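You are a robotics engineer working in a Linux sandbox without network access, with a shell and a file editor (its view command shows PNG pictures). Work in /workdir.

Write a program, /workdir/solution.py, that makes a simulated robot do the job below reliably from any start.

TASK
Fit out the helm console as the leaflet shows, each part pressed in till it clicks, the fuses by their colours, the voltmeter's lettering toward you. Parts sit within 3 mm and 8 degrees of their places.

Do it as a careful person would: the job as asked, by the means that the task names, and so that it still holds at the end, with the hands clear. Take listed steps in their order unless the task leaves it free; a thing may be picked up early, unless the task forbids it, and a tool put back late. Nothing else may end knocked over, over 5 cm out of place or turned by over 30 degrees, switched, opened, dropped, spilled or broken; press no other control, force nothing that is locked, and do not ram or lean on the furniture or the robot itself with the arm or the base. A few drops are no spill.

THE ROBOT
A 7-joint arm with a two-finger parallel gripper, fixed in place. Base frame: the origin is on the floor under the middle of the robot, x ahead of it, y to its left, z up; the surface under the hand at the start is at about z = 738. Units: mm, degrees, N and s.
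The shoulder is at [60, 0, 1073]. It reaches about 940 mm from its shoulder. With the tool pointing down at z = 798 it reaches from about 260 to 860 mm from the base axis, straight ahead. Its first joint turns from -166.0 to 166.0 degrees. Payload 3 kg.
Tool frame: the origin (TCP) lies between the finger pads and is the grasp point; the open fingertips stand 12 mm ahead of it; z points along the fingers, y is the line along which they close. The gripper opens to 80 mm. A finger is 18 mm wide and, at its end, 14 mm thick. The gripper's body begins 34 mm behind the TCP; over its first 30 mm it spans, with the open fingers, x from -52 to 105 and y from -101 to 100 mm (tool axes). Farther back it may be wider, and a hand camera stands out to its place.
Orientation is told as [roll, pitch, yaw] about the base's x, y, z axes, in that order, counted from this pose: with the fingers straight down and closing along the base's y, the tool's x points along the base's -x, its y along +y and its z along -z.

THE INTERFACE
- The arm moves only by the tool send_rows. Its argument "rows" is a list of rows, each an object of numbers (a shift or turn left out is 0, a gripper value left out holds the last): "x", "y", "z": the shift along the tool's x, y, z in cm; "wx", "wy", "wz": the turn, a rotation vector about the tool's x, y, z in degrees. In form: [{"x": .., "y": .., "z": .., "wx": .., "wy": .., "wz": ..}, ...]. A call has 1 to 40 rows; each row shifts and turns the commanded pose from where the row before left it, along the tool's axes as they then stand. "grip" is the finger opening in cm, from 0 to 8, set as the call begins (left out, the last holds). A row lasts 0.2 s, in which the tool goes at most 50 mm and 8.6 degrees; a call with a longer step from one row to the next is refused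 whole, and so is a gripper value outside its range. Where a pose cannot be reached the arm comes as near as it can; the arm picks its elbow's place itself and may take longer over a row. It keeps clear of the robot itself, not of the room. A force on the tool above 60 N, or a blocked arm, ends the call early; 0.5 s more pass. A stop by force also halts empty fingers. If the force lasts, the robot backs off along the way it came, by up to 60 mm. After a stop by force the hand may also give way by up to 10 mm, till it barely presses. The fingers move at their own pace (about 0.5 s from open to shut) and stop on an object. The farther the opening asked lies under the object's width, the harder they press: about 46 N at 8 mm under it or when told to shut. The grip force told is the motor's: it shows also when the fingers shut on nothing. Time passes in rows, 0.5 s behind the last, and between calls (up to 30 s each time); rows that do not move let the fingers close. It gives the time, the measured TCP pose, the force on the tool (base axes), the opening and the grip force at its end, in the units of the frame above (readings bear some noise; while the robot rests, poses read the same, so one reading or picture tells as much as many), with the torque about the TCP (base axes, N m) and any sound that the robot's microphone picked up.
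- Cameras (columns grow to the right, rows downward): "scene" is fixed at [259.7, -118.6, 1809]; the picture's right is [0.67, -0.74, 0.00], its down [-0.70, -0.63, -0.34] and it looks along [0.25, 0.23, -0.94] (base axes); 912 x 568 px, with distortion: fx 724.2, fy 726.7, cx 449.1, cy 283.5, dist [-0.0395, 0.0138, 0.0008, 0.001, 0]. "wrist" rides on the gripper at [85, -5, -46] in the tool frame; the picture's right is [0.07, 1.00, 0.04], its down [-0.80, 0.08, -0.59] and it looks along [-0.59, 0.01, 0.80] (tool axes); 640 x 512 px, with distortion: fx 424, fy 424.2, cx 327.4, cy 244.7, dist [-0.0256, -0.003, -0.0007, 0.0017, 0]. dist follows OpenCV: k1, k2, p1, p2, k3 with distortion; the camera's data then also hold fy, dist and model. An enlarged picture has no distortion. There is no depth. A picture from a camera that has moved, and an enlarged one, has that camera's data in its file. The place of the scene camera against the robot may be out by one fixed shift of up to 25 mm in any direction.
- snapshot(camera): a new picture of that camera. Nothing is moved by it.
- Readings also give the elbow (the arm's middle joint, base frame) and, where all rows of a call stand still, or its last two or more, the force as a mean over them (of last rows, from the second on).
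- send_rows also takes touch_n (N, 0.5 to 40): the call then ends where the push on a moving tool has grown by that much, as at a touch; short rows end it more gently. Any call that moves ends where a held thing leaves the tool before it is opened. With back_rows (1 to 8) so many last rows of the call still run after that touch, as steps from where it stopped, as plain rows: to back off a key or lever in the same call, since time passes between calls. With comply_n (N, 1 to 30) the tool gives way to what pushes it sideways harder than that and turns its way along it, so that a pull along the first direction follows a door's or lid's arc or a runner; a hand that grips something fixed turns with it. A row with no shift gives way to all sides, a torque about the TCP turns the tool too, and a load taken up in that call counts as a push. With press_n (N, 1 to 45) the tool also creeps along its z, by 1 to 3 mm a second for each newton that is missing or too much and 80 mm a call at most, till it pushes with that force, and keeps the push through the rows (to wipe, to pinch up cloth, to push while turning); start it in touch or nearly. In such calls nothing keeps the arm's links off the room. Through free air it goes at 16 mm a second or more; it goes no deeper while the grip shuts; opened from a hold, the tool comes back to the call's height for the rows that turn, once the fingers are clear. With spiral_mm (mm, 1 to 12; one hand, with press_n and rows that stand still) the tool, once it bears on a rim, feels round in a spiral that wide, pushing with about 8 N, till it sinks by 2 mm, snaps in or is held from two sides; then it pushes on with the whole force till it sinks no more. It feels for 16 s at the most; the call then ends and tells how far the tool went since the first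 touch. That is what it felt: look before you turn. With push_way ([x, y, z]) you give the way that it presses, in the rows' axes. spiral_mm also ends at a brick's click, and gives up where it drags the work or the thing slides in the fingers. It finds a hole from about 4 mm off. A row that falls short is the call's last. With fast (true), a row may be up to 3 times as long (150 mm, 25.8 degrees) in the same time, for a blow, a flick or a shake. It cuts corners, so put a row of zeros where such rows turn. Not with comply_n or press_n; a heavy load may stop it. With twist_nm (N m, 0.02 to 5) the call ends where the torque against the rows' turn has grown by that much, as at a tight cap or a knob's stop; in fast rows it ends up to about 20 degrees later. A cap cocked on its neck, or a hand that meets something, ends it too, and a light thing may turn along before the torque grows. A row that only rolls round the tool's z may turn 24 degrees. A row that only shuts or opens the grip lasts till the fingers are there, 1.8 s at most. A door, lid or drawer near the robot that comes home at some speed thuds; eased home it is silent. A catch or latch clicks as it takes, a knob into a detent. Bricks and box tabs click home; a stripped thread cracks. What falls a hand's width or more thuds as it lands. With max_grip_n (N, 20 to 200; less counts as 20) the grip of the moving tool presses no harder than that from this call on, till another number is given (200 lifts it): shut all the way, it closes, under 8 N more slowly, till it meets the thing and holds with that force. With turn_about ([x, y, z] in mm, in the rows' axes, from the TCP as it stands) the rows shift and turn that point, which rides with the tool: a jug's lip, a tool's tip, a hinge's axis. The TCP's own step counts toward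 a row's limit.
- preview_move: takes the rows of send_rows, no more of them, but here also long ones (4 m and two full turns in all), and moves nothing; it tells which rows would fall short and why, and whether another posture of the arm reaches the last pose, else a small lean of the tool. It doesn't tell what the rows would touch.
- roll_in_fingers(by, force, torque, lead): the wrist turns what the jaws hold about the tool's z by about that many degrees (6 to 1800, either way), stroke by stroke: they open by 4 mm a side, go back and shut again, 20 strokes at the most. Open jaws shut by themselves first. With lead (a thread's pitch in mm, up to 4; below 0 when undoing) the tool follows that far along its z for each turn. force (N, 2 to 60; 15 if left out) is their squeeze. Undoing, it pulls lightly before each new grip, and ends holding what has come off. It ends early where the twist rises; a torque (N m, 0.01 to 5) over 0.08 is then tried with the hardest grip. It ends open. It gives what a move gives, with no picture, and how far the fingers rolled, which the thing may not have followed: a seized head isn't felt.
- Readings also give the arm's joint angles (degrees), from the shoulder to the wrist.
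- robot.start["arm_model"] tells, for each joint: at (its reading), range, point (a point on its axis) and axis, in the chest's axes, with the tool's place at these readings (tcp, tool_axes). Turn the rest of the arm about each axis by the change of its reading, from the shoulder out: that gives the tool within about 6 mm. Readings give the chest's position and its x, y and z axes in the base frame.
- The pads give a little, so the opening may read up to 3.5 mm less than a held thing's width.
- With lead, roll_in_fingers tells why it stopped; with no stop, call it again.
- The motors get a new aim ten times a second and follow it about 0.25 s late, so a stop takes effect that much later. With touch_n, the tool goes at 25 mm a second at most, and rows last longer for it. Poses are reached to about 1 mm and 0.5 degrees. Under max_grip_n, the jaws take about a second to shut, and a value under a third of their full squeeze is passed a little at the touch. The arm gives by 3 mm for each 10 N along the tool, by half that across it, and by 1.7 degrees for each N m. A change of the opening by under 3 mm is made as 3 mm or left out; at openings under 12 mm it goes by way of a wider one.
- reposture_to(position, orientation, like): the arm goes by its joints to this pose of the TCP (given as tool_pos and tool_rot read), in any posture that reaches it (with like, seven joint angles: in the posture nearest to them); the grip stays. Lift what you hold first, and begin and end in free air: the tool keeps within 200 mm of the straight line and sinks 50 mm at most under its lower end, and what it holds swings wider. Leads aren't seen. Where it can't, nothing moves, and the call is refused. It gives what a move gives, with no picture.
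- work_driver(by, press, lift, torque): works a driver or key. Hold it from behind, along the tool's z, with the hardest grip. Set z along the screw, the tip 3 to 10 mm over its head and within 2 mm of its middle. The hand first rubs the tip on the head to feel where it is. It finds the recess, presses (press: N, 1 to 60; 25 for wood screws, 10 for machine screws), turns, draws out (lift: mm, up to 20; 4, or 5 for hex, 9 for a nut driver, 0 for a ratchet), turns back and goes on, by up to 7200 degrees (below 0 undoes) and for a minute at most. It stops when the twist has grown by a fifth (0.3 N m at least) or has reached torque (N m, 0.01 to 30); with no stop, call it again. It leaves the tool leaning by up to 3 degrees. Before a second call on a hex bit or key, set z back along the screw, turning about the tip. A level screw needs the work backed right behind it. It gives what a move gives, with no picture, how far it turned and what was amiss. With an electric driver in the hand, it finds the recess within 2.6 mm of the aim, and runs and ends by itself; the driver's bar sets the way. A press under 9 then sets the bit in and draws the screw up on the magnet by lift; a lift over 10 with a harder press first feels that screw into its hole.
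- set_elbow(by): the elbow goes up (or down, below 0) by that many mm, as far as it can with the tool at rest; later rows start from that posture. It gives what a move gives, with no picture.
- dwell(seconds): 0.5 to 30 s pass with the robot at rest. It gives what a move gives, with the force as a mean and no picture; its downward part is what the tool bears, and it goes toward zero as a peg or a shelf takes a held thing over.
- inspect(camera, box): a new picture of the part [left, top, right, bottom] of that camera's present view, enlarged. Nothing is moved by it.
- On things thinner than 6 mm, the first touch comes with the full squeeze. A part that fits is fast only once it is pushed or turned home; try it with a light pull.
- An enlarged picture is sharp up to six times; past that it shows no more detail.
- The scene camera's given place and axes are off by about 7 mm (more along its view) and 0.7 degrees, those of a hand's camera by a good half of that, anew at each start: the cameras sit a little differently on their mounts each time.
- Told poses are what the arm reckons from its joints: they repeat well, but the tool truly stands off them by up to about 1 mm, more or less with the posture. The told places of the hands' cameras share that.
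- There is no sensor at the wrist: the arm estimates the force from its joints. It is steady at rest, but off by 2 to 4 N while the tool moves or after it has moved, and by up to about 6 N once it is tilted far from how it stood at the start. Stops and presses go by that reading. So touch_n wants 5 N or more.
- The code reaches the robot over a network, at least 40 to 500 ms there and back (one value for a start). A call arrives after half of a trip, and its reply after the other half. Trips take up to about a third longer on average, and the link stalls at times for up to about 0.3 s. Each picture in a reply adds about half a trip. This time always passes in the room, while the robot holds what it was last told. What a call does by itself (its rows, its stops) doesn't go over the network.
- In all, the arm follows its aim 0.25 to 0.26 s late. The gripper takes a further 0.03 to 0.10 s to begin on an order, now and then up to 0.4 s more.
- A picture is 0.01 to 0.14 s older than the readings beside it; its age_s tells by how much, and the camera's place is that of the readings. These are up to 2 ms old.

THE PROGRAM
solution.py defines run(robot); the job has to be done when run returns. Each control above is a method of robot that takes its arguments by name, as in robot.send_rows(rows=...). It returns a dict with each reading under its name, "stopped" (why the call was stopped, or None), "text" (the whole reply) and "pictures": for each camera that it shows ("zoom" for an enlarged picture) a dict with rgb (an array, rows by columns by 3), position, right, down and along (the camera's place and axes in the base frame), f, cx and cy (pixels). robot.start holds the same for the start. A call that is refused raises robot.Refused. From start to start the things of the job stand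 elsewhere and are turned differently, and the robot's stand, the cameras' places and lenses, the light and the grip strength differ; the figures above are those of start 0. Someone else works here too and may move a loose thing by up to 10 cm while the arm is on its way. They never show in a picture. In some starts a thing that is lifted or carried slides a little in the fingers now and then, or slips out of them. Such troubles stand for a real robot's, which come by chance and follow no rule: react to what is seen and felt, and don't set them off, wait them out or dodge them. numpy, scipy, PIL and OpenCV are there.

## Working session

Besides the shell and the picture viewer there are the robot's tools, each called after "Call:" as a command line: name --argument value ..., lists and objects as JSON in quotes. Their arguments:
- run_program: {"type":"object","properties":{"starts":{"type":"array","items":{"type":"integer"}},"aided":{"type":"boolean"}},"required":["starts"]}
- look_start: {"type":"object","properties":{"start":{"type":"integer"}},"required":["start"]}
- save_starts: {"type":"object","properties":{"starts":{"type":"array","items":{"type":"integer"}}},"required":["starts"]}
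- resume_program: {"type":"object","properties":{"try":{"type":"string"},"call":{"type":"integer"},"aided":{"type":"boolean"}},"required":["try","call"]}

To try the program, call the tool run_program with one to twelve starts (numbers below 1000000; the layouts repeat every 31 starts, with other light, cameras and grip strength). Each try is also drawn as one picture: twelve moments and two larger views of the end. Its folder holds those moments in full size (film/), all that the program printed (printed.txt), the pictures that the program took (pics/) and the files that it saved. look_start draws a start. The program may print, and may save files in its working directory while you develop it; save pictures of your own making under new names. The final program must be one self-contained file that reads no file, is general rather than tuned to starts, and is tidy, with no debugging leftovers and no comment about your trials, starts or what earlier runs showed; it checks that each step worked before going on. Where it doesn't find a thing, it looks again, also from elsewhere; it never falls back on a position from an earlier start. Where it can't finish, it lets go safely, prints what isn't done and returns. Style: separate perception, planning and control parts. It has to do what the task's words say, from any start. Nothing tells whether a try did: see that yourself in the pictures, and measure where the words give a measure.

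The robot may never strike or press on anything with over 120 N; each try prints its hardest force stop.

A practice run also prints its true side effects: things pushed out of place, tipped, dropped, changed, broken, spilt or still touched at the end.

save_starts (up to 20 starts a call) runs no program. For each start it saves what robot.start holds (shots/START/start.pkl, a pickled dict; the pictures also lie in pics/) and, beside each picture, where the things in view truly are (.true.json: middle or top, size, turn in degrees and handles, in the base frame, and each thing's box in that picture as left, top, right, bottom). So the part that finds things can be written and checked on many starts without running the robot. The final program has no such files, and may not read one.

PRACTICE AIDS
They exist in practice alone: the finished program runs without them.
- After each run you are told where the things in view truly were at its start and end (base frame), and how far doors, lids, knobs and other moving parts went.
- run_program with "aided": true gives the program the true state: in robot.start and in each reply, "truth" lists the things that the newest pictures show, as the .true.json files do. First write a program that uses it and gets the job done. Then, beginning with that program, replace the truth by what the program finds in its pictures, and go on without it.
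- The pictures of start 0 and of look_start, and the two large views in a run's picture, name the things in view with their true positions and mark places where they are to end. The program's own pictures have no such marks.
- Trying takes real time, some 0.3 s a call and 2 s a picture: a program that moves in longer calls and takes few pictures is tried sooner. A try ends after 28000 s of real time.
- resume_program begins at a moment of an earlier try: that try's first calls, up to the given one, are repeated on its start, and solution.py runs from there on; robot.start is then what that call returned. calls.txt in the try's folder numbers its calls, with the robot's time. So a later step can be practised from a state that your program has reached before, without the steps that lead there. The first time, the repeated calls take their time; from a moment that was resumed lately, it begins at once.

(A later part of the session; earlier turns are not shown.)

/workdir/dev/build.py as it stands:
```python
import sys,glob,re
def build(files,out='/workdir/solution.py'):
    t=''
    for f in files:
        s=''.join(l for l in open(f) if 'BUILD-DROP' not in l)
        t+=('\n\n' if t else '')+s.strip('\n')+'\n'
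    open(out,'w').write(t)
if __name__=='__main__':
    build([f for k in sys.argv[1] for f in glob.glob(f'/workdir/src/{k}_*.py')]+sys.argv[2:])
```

```bash
cd /workdir; md5sum solution.py; ls runs/052_start277 runs/052_start277/film; ls runs/052_start277/pics | wc -l; cat runs/052_start277/printed.txt; grep -n -i "stop\|force" runs/052_start277/calls.txt | head -20; head -5 runs/052_start277/calls.txt; tail -60 runs/052_start277/calls.txt | cut -c1-200
```

```text
164d59b58c4cb0ef8b8986db23fd36cb  solution.py
runs/052_start277:
calls.txt
film
film.png
pics
printed.txt
solution.py

runs/052_start277/film:
00_0s.png
01_27s.png
02_70s.png
03_92s.png
04_138s.png
05_174s.png
06_242s.png
07_301s.png
08_441s.png
09_546s.png
10_712s.png
11_766s.png
300
red fuse: the fingers met something
Not fitted: yellow fuse, clear cover, black relay, black relay, red switch grip, black voltmeter, red boot, black boot, black rocker, black rocker, black rocker, red rocker, black outlet
1 1.7 s reposture_to
2 2.9 s reposture_to
3 3.0 s snapshot
4 6.3 s reposture_to
5 6.4 s snapshot
409 671.6 s send_rows
410 672.8 s send_rows
411 675.0 s send_rows
412 677.5 s reposture_to
413 677.5 s snapshot
414 677.8 s inspect
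415 678.9 s send_rows
416 681.0 s send_rows
417 683.4 s send_rows
418 683.4 s inspect
419 685.4 s send_rows
420 686.5 s send_rows
421 686.6 s inspect
422 687.9 s send_rows
423 690.9 s send_rows
424 696.2 s reposture_to
425 697.1 s reposture_to
426 697.2 s snapshot
427 697.4 s inspect
428 701.4 s send_rows
429 703.8 s send_rows
430 705.1 s send_rows
431 706.3 s send_rows
432 707.5 s send_rows
433 708.6 s send_rows
434 710.4 s send_rows
435 711.9 s send_rows
436 713.0 s send_rows
437 714.2 s send_rows
438 715.4 s send_rows
439 717.1 s send_rows
440 718.5 s send_rows
441 719.6 s send_rows
442 720.8 s send_rows
443 722.0 s send_rows
444 723.1 s send_rows
445 724.1 s send_rows
446 725.3 s send_rows
447 726.2 s send_rows
448 727.2 s send_rows
449 729.5 s send_rows
450 730.7 s send_rows
451 733.9 s send_rows
452 735.0 s send_rows
453 736.0 s send_rows
454 737.7 s reposture_to
455 737.8 s snapshot
456 741.2 s send_rows
457 743.5 s send_rows
458 745.5 s send_rows
459 747.5 s send_rows
460 749.4 s send_rows
461 751.0 s send_rows
462 752.7 s send_rows
463 754.3 s send_rows
464 758.4 s send_rows
465 759.4 s send_rows
466 762.8 s send_rows
467 766.3 s reposture_to
468 766.3 s snapshot
```

View /workdir/runs/052_start277/film.png

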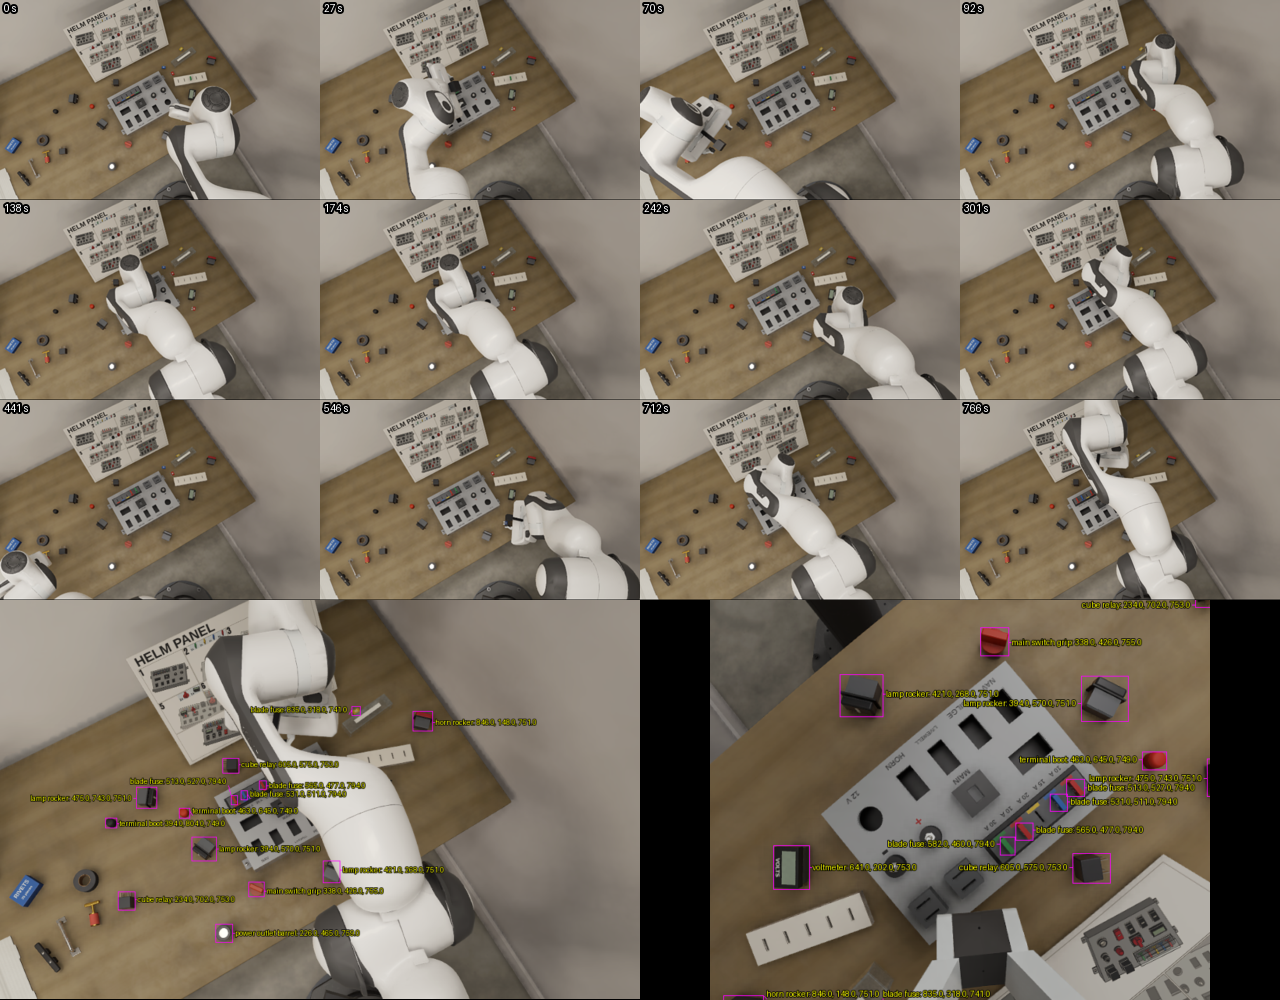

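```bash
cd /workdir; cp solution.py /tmp/final_052.py; python3 dev/build.py abcdefgh dev/trace.py; cat dev/trace.py | head -120; wc -l src/*
```

```text
import time as _time, pickle as _pickle
np.set_printoptions(suppress=True, precision=1, linewidth=170)
_LOG = open('log.txt', 'w')
_STATE = {'pic': 0, 'call': 0}
def log(*a):
    print(f"[{_STATE['call']}]", *a, file=_LOG, flush=True)
class _Robot:
    def __init__(self, robot):
        self._r, self.start, self.Refused = robot, robot.start, robot.Refused
    def __getattr__(self, name):
        def call(**k):
            r = getattr(self._r, name)(**k)
            _STATE['call'] += 1
            if 'tool_pos' in r:
                extra = {a: b for a, b in r.items() if a not in self.start and a != 'truth' and 'mean' not in a and 'joints allow' not in a and 'stopped in' not in a and 'so far' not in a}
                log('   ', name[:4], {a: round(b, 2) for a, b in k.items() if a in ('touch_n', 'press_n', 'spiral_mm', 'grip', 'comply_n')} or '', np.array(r['tool_pos']), 'F', np.array(r['force']), 'gap', r['finger_gap'], (r['stopped'] or '').split(';')[0].replace('the force on the tool changed by as much as was asked', 'touch'), extra or '')
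            if 'truth' in r: _STATE['truth'] = r['truth']; _pickle.dump((_STATE['call'], r['truth']), open('truth.pk', 'ab'))
            return r
        return call
def _wrap(owner, name, after=None, before=None):
    f = owner[name] if isinstance(owner, dict) else getattr(owner, name)
    def g(*a, **k):
        if before: before(*a, **k)
        t = _time.process_time()
        r = f(*a, **k)
        _STATE['dt'] = round(_time.process_time() - t, 1)
        if after: after(r, *a, **k)
        return r
    owner.__setitem__(name, g) if isinstance(owner, dict) else setattr(owner, name, g)
def _overlay(view, shape, poses, tag):
    im = view.rgb.copy()
    for pose, col in zip(poses, ((255, 0, 255), (0, 255, 0))):
        p = apply(pose, shape.edge_points(*shape.seen_edges(apply(inverse(pose), view.eye), 1500 if shape.radius > 100 else 400))[0])
        for u in view.project(p[view.shows(p)]): cv2.circle(im, (u * 8).round().astype(int), 9, col, -1, cv2.LINE_AA, 3)
    cv2.putText(im, f"{_STATE['call']} {tag}", (5, 28), 0, 1, (255, 255, 0), 2)
    cv2.imwrite(f"dbg_{_STATE['call']:04d}_{tag.split()[0]}.jpg", im[..., ::-1])
def _lean(T): return round(angle_between(T[:3, 2], -Z))
def _plan(r, p):
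    log('PLAN', p.seat, apply(inverse(p.bench.console), p.thing.middle), 'up', p.thing.pose[2, :3], r and (('drag', _lean(r.tool), r.way, r.rakes) if isinstance(r, Drag) else (r.to_seat, 'w', round(r.grasp.width), 'lean', _lean(r.tool), _lean(r.place.pose @ r.grasp.tool), 'cost', np.array([r.grasp.cost, r.pick.cost, r.place.cost, r.cost]), 'proud', round(float(r.place.proud), 1))), _STATE['dt'], 's')
_wrap(PartPlanner, 'plan', _plan)
def _inhand(r, view, shape, pose, tool, downs):
    usual = len(downs)
    _pickle.dump((_STATE['call'], _STATE['job'].arm.held.kind.name, pose, tool, _STATE['job'].arm.gap, usual, r), open('inhand.pk', 'ab'))
    log('INHAND', difference(np.eye(4), inverse(tool) @ r[0] @ inverse(pose) @ tool), 'origin', r[0][:3, 3] - pose[:3, 3], round(r[1], 2)); _overlay(view, shape, (pose, r[0]), 'hand %.2f' % r[1])
_wrap(globals(), 'fit_in_hand', _inhand)
_wrap(Fitter, 'sight_console', lambda r, f: log('CONSOLE', apply(r, f.arm.pose[:3, 3]) - f.arm.pose[:3, 3]))
_wrap(Bench, 'confirm', lambda r, b, t, e: log('CONFIRM', t.kind.name, r, difference(_STATE['p'], t.pose)), lambda b, t, e: _STATE.update(p=t.pose))
_wrap(Bench, 'add', lambda r, b, t: log('ADD', t.colour, t.kind and t.kind.name, apply(inverse(b.console), t.middle), round(t.score, 2), t.shape.high * 2 if not t.kind else t.pose[2, :3]))
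for _n in ('take', 'set_down', 'insert', 'press', 'drag', 'pluck'):
    _wrap(Fitter, _n, lambda r, *a, n=_n: log('END', n, r), lambda *a, n=_n: log('BEGIN', n))
_wrap(Fitter, 'line_up', lambda r, f, p, g: log('HOME', r[1][:3, 3], p.seat, 'lean', _lean(r[1]), 'proud', round(float(r[0].proud), 1), 'entry', round(p.kind.entry, 1)))
_wrap(PartPlanner, 'to_press', lambda r, p, *j: r and log('HOME', r.pose[:3, 3], p.seat, 'press'))
_wrap(Fitter, 'tap', lambda r, f, h, p: log('TAP', f.arm.held.kind.name, h[:3, 3], 'below rim %.1f' % (f.arm.held.kind.entry - r)))
_wrap(globals(), 'calibrate', lambda r, v, *a: log('CALIB', len(v), r[0][:3, 3], round(r[1], 4), difference(np.eye(4), r[2]).round(2).tolist(), round(r[3], 2)))
def _stray(r, b, view, seat):
    log('STRAY', r and (apply(inverse(b.console), r.middle), r.shape.high * 2))
    if r: _overlay(view, r.shape, (r.pose,), 'stray')
_wrap(Bench, 'stray', _stray)
_wrap(PartPlanner, 'off_console', lambda r, p: log('PLUCK', r and (round(r.grasp.width), r.grasp.tool[2, 3] - 12, round(r.grasp.cost, 1), round(r.pick.cost, 1)), _STATE['dt']))
_wrap(Job, 'fill', lambda r, j, s: log('SEAT', s, s.done))
_wrap(Scout, 'scan', None, lambda s, p, *a: log('SCAN', apply(inverse(s.bench.console), p), a))
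_wrap(Setback, '__init__', lambda r, s, *a: log('SETBACK', *a))
import sys as _sys, types as _types
_home = Job.__module__
_sol = _sys.modules['sol'] = _types.ModuleType('sol')
for _k, _v in list(globals().items()):
    if isinstance(_v, type) and _v.__module__ == _home:
        _v.__module__ = 'sol'; setattr(_sol, _k, _v)
def checkpoint(job, *extra):
    robot, job.arm.robot, lens = job.arm.robot, None, job.arm.lens
    lens.rgb = lens.smooth = None
    fv = job.bench.first_view; keep, fv.smooth = fv.smooth, None
    _pickle.dump((job, *extra), open(f"ck{_STATE['call']:04d}.pkl", 'wb'))
    fv.smooth = keep
    job.arm.robot = robot
_wrap(Job, 'attempt', None, lambda job, *a: (_STATE.update(job=job), checkpoint(job)))
def restore(robot, path):
    job, *extra = _pickle.load(open(path, 'rb'))
    _STATE.update(call=int(path[-8:-4]), job=job)
    job.arm.robot = _Robot(robot); job.mishaps = (Setback, robot.Refused)
    fv = job.bench.first_view; fv.smooth = cv2.GaussianBlur(fv.rgb.astype(np.float32), (0, 0), 0.9)
    if 'tool_pos' in robot.start: job.arm._read(robot.start)
    if not hasattr(job.arm, 'aim'): job.arm.aim = job.arm.pose
    return job, *extra
_run = run
def run(robot):
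    _run(_Robot(robot))
    log('cpu', _time.process_time())
   183 src/a_geometry.py
   168 src/b_kit.py
   241 src/c_vision.py
   523 src/d_things.py
   316 src/e_planning.py
   425 src/f_grasps.py
   151 src/g_arm.py
   513 src/h_job.py
  2520 total
```

Call:
run_program --starts '[277,276]'

```text
start 277: the program ran to its end; ended at 1630 s after 968 calls; force stops 0; side effects: none; picture: runs/053_start277/film.png
truly, at the start (base frame, mm): lamp rocker middle [421.0, 268.0, 751.0], turned 172.0 degrees; lamp rocker middle [394.0, 570.0, 751.0], turned -20.0 degrees; lamp rocker middle [475.0, 743.0, 751.0], turned 103.0 degrees; horn rocker middle [846.0, 148.0, 751.0], turned -179.0 degrees; voltmeter middle [641.0, 202.0, 753.0], turned 4.0 degrees; power outlet barrel middle [226.0, 465.0, 759.0], turned 159.0 degrees; main switch grip middle [338.0, 426.0, 755.0], turned 171.0 degrees; cube relay middle [605.0, 575.0, 753.0], turned 106.0 degrees; cube relay middle [234.0, 702.0, 753.0], turned 22.0 degrees; terminal boot middle [463.0, 645.0, 749.0], turned 175.0 degrees; terminal boot middle [394.0, 804.0, 749.0], turned -49.0 degrees; blade fuse middle [728.0, 320.0, 741.0], turned 131.0 degrees; blade fuse middle [753.0, 370.0, 741.0], turned 11.0 degrees; blade fuse middle [872.0, 306.0, 741.0], turned -116.0 degrees; blade fuse middle [582.0, 178.0, 741.0], turned 96.0 degrees; blade fuse middle [722.0, 227.0, 754.0], turned 116.0 degrees
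truly, at the end (base frame, mm): lamp rocker middle [492.0, 381.0, 775.0], turned -44.0 degrees; lamp rocker middle [426.0, 446.0, 775.0], turned 135.0 degrees; lamp rocker middle [459.0, 414.0, 775.0], turned 136.0 degrees; horn rocker middle [525.0, 349.0, 775.0], turned -44.0 degrees; voltmeter middle [478.0, 480.0, 776.0], turned -45.0 degrees; power outlet barrel middle [571.0, 304.0, 773.0], turned -5.0 degrees; main switch grip middle [530.0, 421.0, 797.0], turned -44.0 degrees; cube relay middle [662.0, 381.0, 798.0], turned -44.0 degrees; cube relay middle [625.0, 418.0, 798.0], turned -44.0 degrees; terminal boot middle [584.0, 376.0, 798.0], turned 38.0 degrees; terminal boot middle [621.0, 339.0, 798.0], turned 88.0 degrees; blade fuse middle [513.0, 527.0, 794.0], turned -44.0 degrees; blade fuse middle [531.0, 511.0, 794.0], turned -45.0 degrees; blade fuse middle [548.0, 494.0, 794.0], turned -45.0 degrees; blade fuse middle [565.0, 477.0, 794.0], turned -45.0 degrees; blade fuse middle [582.0, 460.0, 794.0], turned -44.0 degrees
All parts are pressed home.

start 276: the program ran to its end; ended at 1586 s after 942 calls; force stops 2, the hardest at 70 N; side effects: none; picture: runs/053_start276/film.png
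truly, at the start (base frame, mm): lamp rocker middle [72.0, 695.0, 755.0], turned -60.0 degrees; lamp rocker middle [482.0, 569.0, 755.0], turned 32.0 degrees; lamp rocker middle [312.0, 605.0, 755.0], turned -141.0 degrees; horn rocker middle [144.0, 618.0, 755.0], turned -137.0 degrees; voltmeter middle [442.0, 630.0, 758.0], turned 98.0 degrees; power outlet barrel middle [428.0, 182.0, 763.0], turned 170.0 degrees; main switch grip middle [225.0, 402.0, 759.0], turned 176.0 degrees; cube relay middle [220.0, 679.0, 757.0], turned 137.0 degrees; cube relay middle [74.0, 549.0, 757.0], turned 54.0 degrees; terminal boot middle [363.0, 762.0, 753.0], turned -45.0 degrees; terminal boot middle [556.0, 509.0, 753.0], turned 37.0 degrees; blade fuse middle [542.0, 225.0, 746.0], turned 41.0 degrees; blade fuse middle [626.0, 404.0, 746.0], turned 94.0 degrees; blade fuse middle [602.0, 284.0, 746.0], turned -88.0 degrees; blade fuse middle [538.0, 277.0, 746.0], turned -155.0 degrees; blade fuse middle [559.0, 118.0, 746.0], turned -87.0 degrees
truly, at the end (base frame, mm): lamp rocker middle [387.0, 386.0, 778.0], turned 131.0 degrees; lamp rocker middle [358.0, 418.0, 778.0], turned -49.0 degrees; lamp rocker middle [330.0, 451.0, 778.0], turned 132.0 degrees; horn rocker middle [416.0, 354.0, 778.0], turned -49.0 degrees; voltmeter middle [380.0, 479.0, 779.0], turned -49.0 degrees; power outlet barrel middle [456.0, 309.0, 776.0], turned 30.0 degrees; main switch grip middle [425.0, 421.0, 799.0], turned -48.0 degrees; cube relay middle [514.0, 411.0, 800.0], turned -49.0 degrees; cube relay middle [547.0, 375.0, 800.0], turned -48.0 degrees; terminal boot middle [472.0, 375.0, 800.0], turned 118.0 degrees; terminal boot middle [505.0, 338.0, 800.0], turned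 85.0 degrees; blade fuse middle [461.0, 471.0, 796.0], turned -48.0 degrees; blade fuse middle [431.0, 505.0, 796.0], turned -48.0 degrees; blade fuse middle [446.0, 488.0, 796.0], turned -49.0 degrees; blade fuse middle [417.0, 521.0, 796.0], turned -48.0 degrees; blade fuse middle [476.0, 454.0, 796.0], turned -48.0 degrees
black relay: the robot refused a move
All parts are pressed home.
```

```bash
cd /workdir; paste <(cut -d' ' -f1,2,4 runs/052_start277/calls.txt) <(cut -d' ' -f2,4 runs/053_start277/calls.txt) | head -468 | awk '{ if ($3!=$5 && !d) {d=1; print "DIVERGE", $0} }'; grep -v "^\[[0-9]*\]     " runs/053_start277/log.txt | cut -c1-170 | awk -F'[][]' '$2<330' | head -150; ls runs/052_start277/pics | tr '\n' ' ' | sed 's/[0-9a-z_]*\.json //g' | cut -c1-2600
```

```text
DIVERGE 42 55.0 inspect	53.8 reposture_to
[3] CALIB 1 [537.2 414.  778. ] 1.0042 [0.0, 0.0, 0.03, 0.0, 0.16, 0.05] 0.84
[13] CALIB 5 [541.4 413.2 779.8] 1.0054 [-0.46, 1.26, -1.29, -0.14, 0.03, 0.61] 0.79
[21] CALIB 8 [541.5 413.1 779.4] 1.0055 [-1.13, 1.12, -0.88, -0.15, 0.14, 0.48] 0.76
[27] SCAN [ 336. -120.  -40.] (400, (0, 0))
[30] ADD red rocker [402.5  25.5 -28.1] 1.73 [ 1.  -0.   0.1]
[31] ADD white fuse card [259.   -5.8 -34. ] 1.45 [ 0. -0.  1.]
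[31] ADD green fuse [259.   -5.8 -24.8] 1.5 [0. 0. 1.]
[32] ADD red fuse [ 193.5 -139.2  -37.7] 1.69 [-1. -0.  0.]
[33] ADD black voltmeter [219.  -80.3 -25.4] 1.3 [-0. -0.  1.]
[34] ADD None None [286.8 122.7 -17.6] 0.0 [ 48.8 148.5  90. ]
[35] ADD red fuse [197.2  65.1 -37.8] 1.67 [-1.  0.  0.]
[35] SCAN [336.  166.  -40.1] (400, (0, 0))
[38] ADD white fuse card [259.3  -5.8 -34. ] 1.96 [-0. -0.  1.]
[38] ADD green fuse [259.3  -5.8 -24.8] 1.5 [0. 0. 1.]
[39] ADD clear cover [289.6 108.3 -26.1] 1.49 [0. 0. 1.]
[40] ADD yellow fuse [310.  156.3 -37.7] 1.77 [-1. -0.  0.]
[41] ADD blue fuse [180.8 118.1 -37.8] 1.78 [-1. -0.  0.]
[41] SCAN [ 42.7 166.  -40.2] (400, (0, 0))
[44] ADD black relay [-69.  160.1 -26.3] 1.81 [ 1.  0. -0.]
[45] ADD red boot [-219.5  110.9  -30.3] 1.92 [0. 0. 1.]
[46] ADD black rocker [-279.5  188.3  -28.5] 1.67 [ 1.  -0.   0.1]
[46] SCAN [  42.7 -120.   -40.2] (400, (0, 0))
[49] ADD black rocker [  15.4 -186.8  -28.2] 1.65 [1.  0.  0.1]
[50] ADD red switch grip [-154.4 -133.3  -24.1] 1.8 [-0.  0.  1.]
[51] ADD black outlet [-261.9 -184.3  -20.3] 1.68 [ 0. -0.  1.]
[52] ADD black rocker [-216.     9.6  -28.4] 1.7 [1.  0.  0.1]
[52] SCAN [-250.6 -120.   -40.3] (400, (0, 0))
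[55] ADD black relay [-422.5   -9.7  -26.5] 1.76 [ 1.  0. -0.]
[55] SCAN [-250.6  166.   -40.4] (400, (0, 0))
[58] ADD None None [-475.4   63.   -18. ] 0.0 [15.  49.5 90. ]
[59] ADD black boot [-380.2  175.3  -30.4] 1.85 [0. 0. 1.]
[59] SCAN [-544.   166.   -40.6] (400, (0, 0))
[62] ADD None None [-500.8    0.2  -18. ] 0.0 [59.6 39.9 90. ]
[63] ADD None None [-572.9  -15.4  -18. ] 0.0 [95.3 25.1 90. ]
[64] ADD None None [-486.9   81.5  -18. ] 0.0 [56. 55. 90.]
[65] ADD None None [-628.3  -37.3  -18. ] 0.0 [83.1 24.4 90. ]
[66] ADD None None [-620.2  128.3  -18.1] 0.0 [59.6 71.9 90. ]
[66] ADD None None [-672.7  252.3  -18.1] 0.0 [138.2  13.7  90. ]
[66] SCAN [-544.  -120.   -40.5] (400, (0, 0))
[68] PLAN green fuse [259.3  -5.8 -24.8] up [0. 0. 1.] (True, 'w', 19, 'lean', 0, 0, 'cost', array([0., 2., 0., 2.]), 'proud', 0.0) 0.5 s
[68] BEGIN take
[73] CONFIRM fuse True [-0.3 -0.4 -0.   0.   0.   0. ]
[77] CONFIRM fuse True [-0.2  0.3 -0.   0.   0.  -0.1]
[79] INHAND [-0.1 -0.  -0.1 -0.1 -1.   0. ] origin [-0.2  0.3  0.1] 1.0
[81] END take None
[81] BEGIN insert
[83] CONSOLE [ 0.  -0.2 -0.2]
[84] INHAND [ 0.3 -0.1  0.3 -0.1  0.8  0. ] origin [-0.4  0.3 -0.3] 0.86
[84] HOME [582.5 460.2 805.6] green fuse lean 0 proud 0.0 entry 6.6
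[96] TAP fuse [582.5 460.2 805.6] below rim 6.6
[99] END insert None
[99] BEGIN press
[99] HOME [582.4 460.3 815.9] green fuse press
[102] CONSOLE [ 0.3 -0.3 -0.3]
[116] END press None
[116] SEAT green fuse True
[116] PLAN red fuse [ 193.5 -139.2  -37.7] up [-1. -0.  0.] (True, 'w', 19, 'lean', 49, 33, 'cost', array([3.2, 1.2, 1. , 5.5]), 'proud', 0.0) 0.6 s
[116] PLAN red fuse [197.2  65.1 -37.8] up [-1.  0.  0.] ('drag', 0, array([ 58. , -81.5,   0. ]), False) 3.7 s
[116] BEGIN take
[120] ADD black voltmeter [219.3 -80.6 -25.4] 1.67 [ 0. -0.  1.]
[121] CONFIRM fuse True [ 0.1 -0.9  0.  -0.  -0.  -0.9]
[125] CONFIRM fuse True [ 0.2  0.2  0.   0.  -0.  -0.1]
[128] INHAND [-0.   0.3 -0.1 -0.3  2.1  0.1] origin [0.3 0.4 0.5] 0.93
[130] END take None
[130] BEGIN insert
[132] CONSOLE [ 0.  -0.2  0. ]
[133] INHAND [-0.2 -0.1  0.  -0.2 -1.7  0. ] origin [-0.4  0.5  0.4] 0.9
[133] HOME [572.4 470.2 806.7] red fuse lean 33 proud 0.0 entry 6.6
[139] TAP fuse [572.4 470.2 806.7] below rim 2.9
[148] END insert None
[148] BEGIN press
[148] HOME [565.2 477.3 815.9] red fuse press
[151] CONSOLE [ 0.1 -0.2 -0.1]
[162] END press None
[162] SEAT red fuse True
[162] PLAN yellow fuse [310.  156.3 -37.7] up [-1. -0.  0.] ('drag', 33, array([-49.4,  34. ,   0. ]), False) 24.3 s
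[162] BEGIN drag
[166] ADD None None [310.2  89.9 -17.6] 0.0 [10.9 62.5 90. ]
[167] CONFIRM fuse True [0. 0. 0. 0. 0. 0.]
[174] SCAN [251.8 147.6 -34.1] ()
[176] ADD None None [279.3 271.5 -27.1] 0.0 [27.2  6.7 52.3]
[176] END drag None
[176] SCAN [-544.  -120.   -40.5] (400, (-60, 60))
[179] SCAN [-544.   166.   -40.6] (400, (-60, 60))
[181] ADD None None [-672.1  252.9  -18.1] 0.0 [139.6  15.1  90. ]
[181] SCAN [-250.6  166.   -40.4] (400, (-60, 60))
[183] SCAN [-250.6 -120.   -40.3] (400, (-60, 60))
[185] SCAN [  42.7 -120.   -40.2] (400, (-60, 60))
[187] SCAN [ 42.7 166.  -40.2] (400, (-60, 60))
[190] ADD yellow fuse [253.  146.9 -37.8] 1.71 [-1.  0.  0.]
[190] PLAN yellow fuse [253.  146.9 -37.8] up [-1.  0.  0.] (False, 'w', 19, 'lean', 20, 20, 'cost', array([ 0.9,  3.4,  0. , 11.7]), 'proud', 0.0) 3.4 s
[190] BEGIN take
[194] CONFIRM fuse True [ 0.2 -0.7  0.   0.   0.   0.2]
[198] CONFIRM fuse True [0. 0. 0. 0. 0. 0.]
[201] INHAND [ 0. -0.  0.  0. -0. -0.] origin [ 0. -0.  0.] 0.0
[203] END take None
[203] BEGIN set_down
[205] INHAND [ 0.1  0.4 -0.  -0.1 -0.7  0.1] origin [-0.3  0.2 -0. ] 0.86
[211] END set_down None
[211] ADD yellow fuse [ 346.  -155.   -37.7] 1.5 [-1.  0.  0.]
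[211] PLAN yellow fuse [ 346.  -155.   -37.7] up [-1.  0.  0.] (True, 'w', 19, 'lean', 49, 33, 'cost', array([3.2, 0. , 1. , 4.3]), 'proud', 0.0) 1.3 s
[211] BEGIN take
[216] CONFIRM fuse True [ 0.5 -0.6  0.   0.  -0.  -0.4]
[220] CONFIRM fuse True [-0.1 -0.2 -0.   0.   0.  -0.1]
[223] INHAND [ 0.1 -0.1  0.6  0.4  0.2 -0.2] origin [-0.1 -0.6 -0.3] 0.94
[225] END take None
[225] BEGIN insert
[228] CONSOLE [ 0.2 -0.3 -0.1]
[229] INHAND [-0.1  0.2  0.2 -0.1 -0.2 -0.1] origin [-0.3  0.  -0. ] 0.92
[229] HOME [555.6 486.7 806.8] yellow fuse lean 33 proud 0.0 entry 6.6
[236] TAP fuse [555.6 486.7 806.8] below rim 3.0
[248] END insert None
[248] BEGIN press
[248] HOME [548.  494.2 815.9] yellow fuse press
[251] CONSOLE [ 0.1 -0.2 -0.2]
[262] END press None
[262] SEAT yellow fuse True
[262] PLAN blue fuse [180.8 118.1 -37.8] up [-1. -0.  0.] (False, 'w', 19, 'lean', 0, 0, 'cost', array([0.8, 0.1, 0. , 7.7]), 'proud', 0.0) 2.2 s
[262] BEGIN take
[266] CONFIRM fuse True [ 0.1 -0.4  0.  -0.   0.   0.1]
[270] CONFIRM fuse True [-0.1 -0.1  0.  -0.   0.  -0.1]
[273] INHAND [-0.1 -0.1 -0.3  0.   0.2  0.2] origin [ 0.1 -0.2  0.2] 0.96
[275] END take None
[275] BEGIN set_down
[277] INHAND [ 0.   0.  -0.   0.   0.1  0.2] origin [ 0. -0.  0.] 0.99
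[283] END set_down None
[283] ADD blue fuse [ 171.  -180.   -37.7] 1.5 [-1.  0.  0.]
[283] PLAN blue fuse [ 171.  -180.   -37.7] up [-1.  0.  0.] (True, 'w', 19, 'lean', 49, 33, 'cost', array([3.2, 0.2, 1. , 4.4]), 'proud', 0.0) 1.0 s
[283] BEGIN take
[287] CONFIRM fuse True [ 0.6  0.3  0.  -0.  -0.  -0.3]
[291] CONFIRM fuse True [-0.4  0.2  0.   0.  -0.  -0.2]
[294] INHAND [ 0.2 -0.  -0.2  0.1  0.3 -0.1] origin [-0.  -0.   0.4] 0.92
[296] END take None
[296] BEGIN insert
[298] CONSOLE [ 0.4 -0.3 -0.2]
[299] INHAND [-0.   0.   0.7  0.1 -0.1 -0.1] origin [-0.3  0.3 -0.5] 0.89
[299] HOME [538.3 503.9 807. ] blue fuse lean 32 proud 0.0 entry 6.6
[306] TAP fuse [538.3 503.9 807. ] below rim 4.0
[316] END insert None
[316] BEGIN press
[316] HOME [530.8 511.1 815.9] blue fuse press
[319] CONSOLE [ 0.1 -0.2 -0.2]
[329] END press None
[329] SEAT blue fuse True
[329] PLAN red fuse [197.2  65.1 -37.8] up [-1.  0.  0.] ('drag', 0, array([12.5, 27.3,  0. ]), False) 1.0 s
[329] BEGIN drag
000_scene.png 000_wrist.png 003_wrist.png 006_wrist.png 008_wrist.png 010_wrist.png 013_wrist.png 015_wrist.png 017_wrist.png 021_wrist.png 025_wrist.png 028_wrist.png 030_wrist.png 032_wrist.png 035_wrist.png 036_zoom.png 037_zoom.png 038_zoom.png 039_zoom.png 040_zoom.png 041_zoom.png 044_wrist.png 045_zoom.png 046_zoom.png 047_zoom.png 049_zoom.png 050_zoom.png 052_wrist.png 053_zoom.png 054_zoom.png 055_zoom.png 058_wrist.png 059_zoom.png 060_zoom.png 061_zoom.png 062_zoom.png 065_wrist.png 066_zoom.png 068_wrist.png 069_zoom.png 072_wrist.png 073_zoom.png 074_zoom.png 075_zoom.png 076_zoom.png 078_zoom.png 079_zoom.png 081_wrist.png 087_wrist.png 088_zoom.png 093_zoom.png 095_zoom.png 100_wrist.png 101_zoom.png 135_wrist.png 156_wrist.png 157_zoom.png 158_zoom.png 163_wrist.png 164_zoom.png 168_wrist.png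 169_zoom.png 174_zoom.png 177_zoom.png 182_zoom.png 183_wrist.png 192_wrist.png 193_zoom.png 198_zoom.png 201_zoom.png 206_wrist.png 207_zoom.png 239_wrist.png 256_wrist.png 257_zoom.png 267_wrist.png 270_wrist.png 272_wrist.png 274_wrist.png 276_wrist.png 278_wrist.png 280_wrist.png 283_wrist.png 285_wrist.png 287_wrist.png 288_zoom.png 290_wrist.png 291_zoom.png 293_wrist.png 294_zoom.png 296_wrist.png 297_zoom.png 299_wrist.png 300_zoom.png 302_wrist.png 303_zoom.png 306_wrist.png 307_zoom.png 309_wrist.png 311_wrist.png 312_zoom.png 314_wrist.png 315_zoom.png 317_wrist.png 319_wrist.png 322_wrist.png 324_wrist.png 326_wrist.png 328_wrist.png 330_wrist.png 332_wrist.png 334_wrist.png 336_wrist.png 338_wrist.png 340_wrist.png 342_wrist.png 345_wrist.png 347_wrist.png 349_wrist.png 352_wrist.png 353_zoom.png 357_zoom.png 360_zoom.png 365_zoom.png 366_wrist.png 374_wrist.png 375_zoom.png 379_zoom.png 383_zoom.png 387_wrist.png 388_zoom.png 408_wrist.png 424_wrist.png 425_zoom.png 434_wrist.png 435_zoom.png 439_wrist.png 440_zoom.png 444_zoom.png 447_zoom.png 451_zoom.png 452_wrist.png 461_wrist.png 462_zoom.png 466_zoom.png 469_zoom.png 474_wrist.png 475_zoom.png 504_wrist.png 518_wrist.png 
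```

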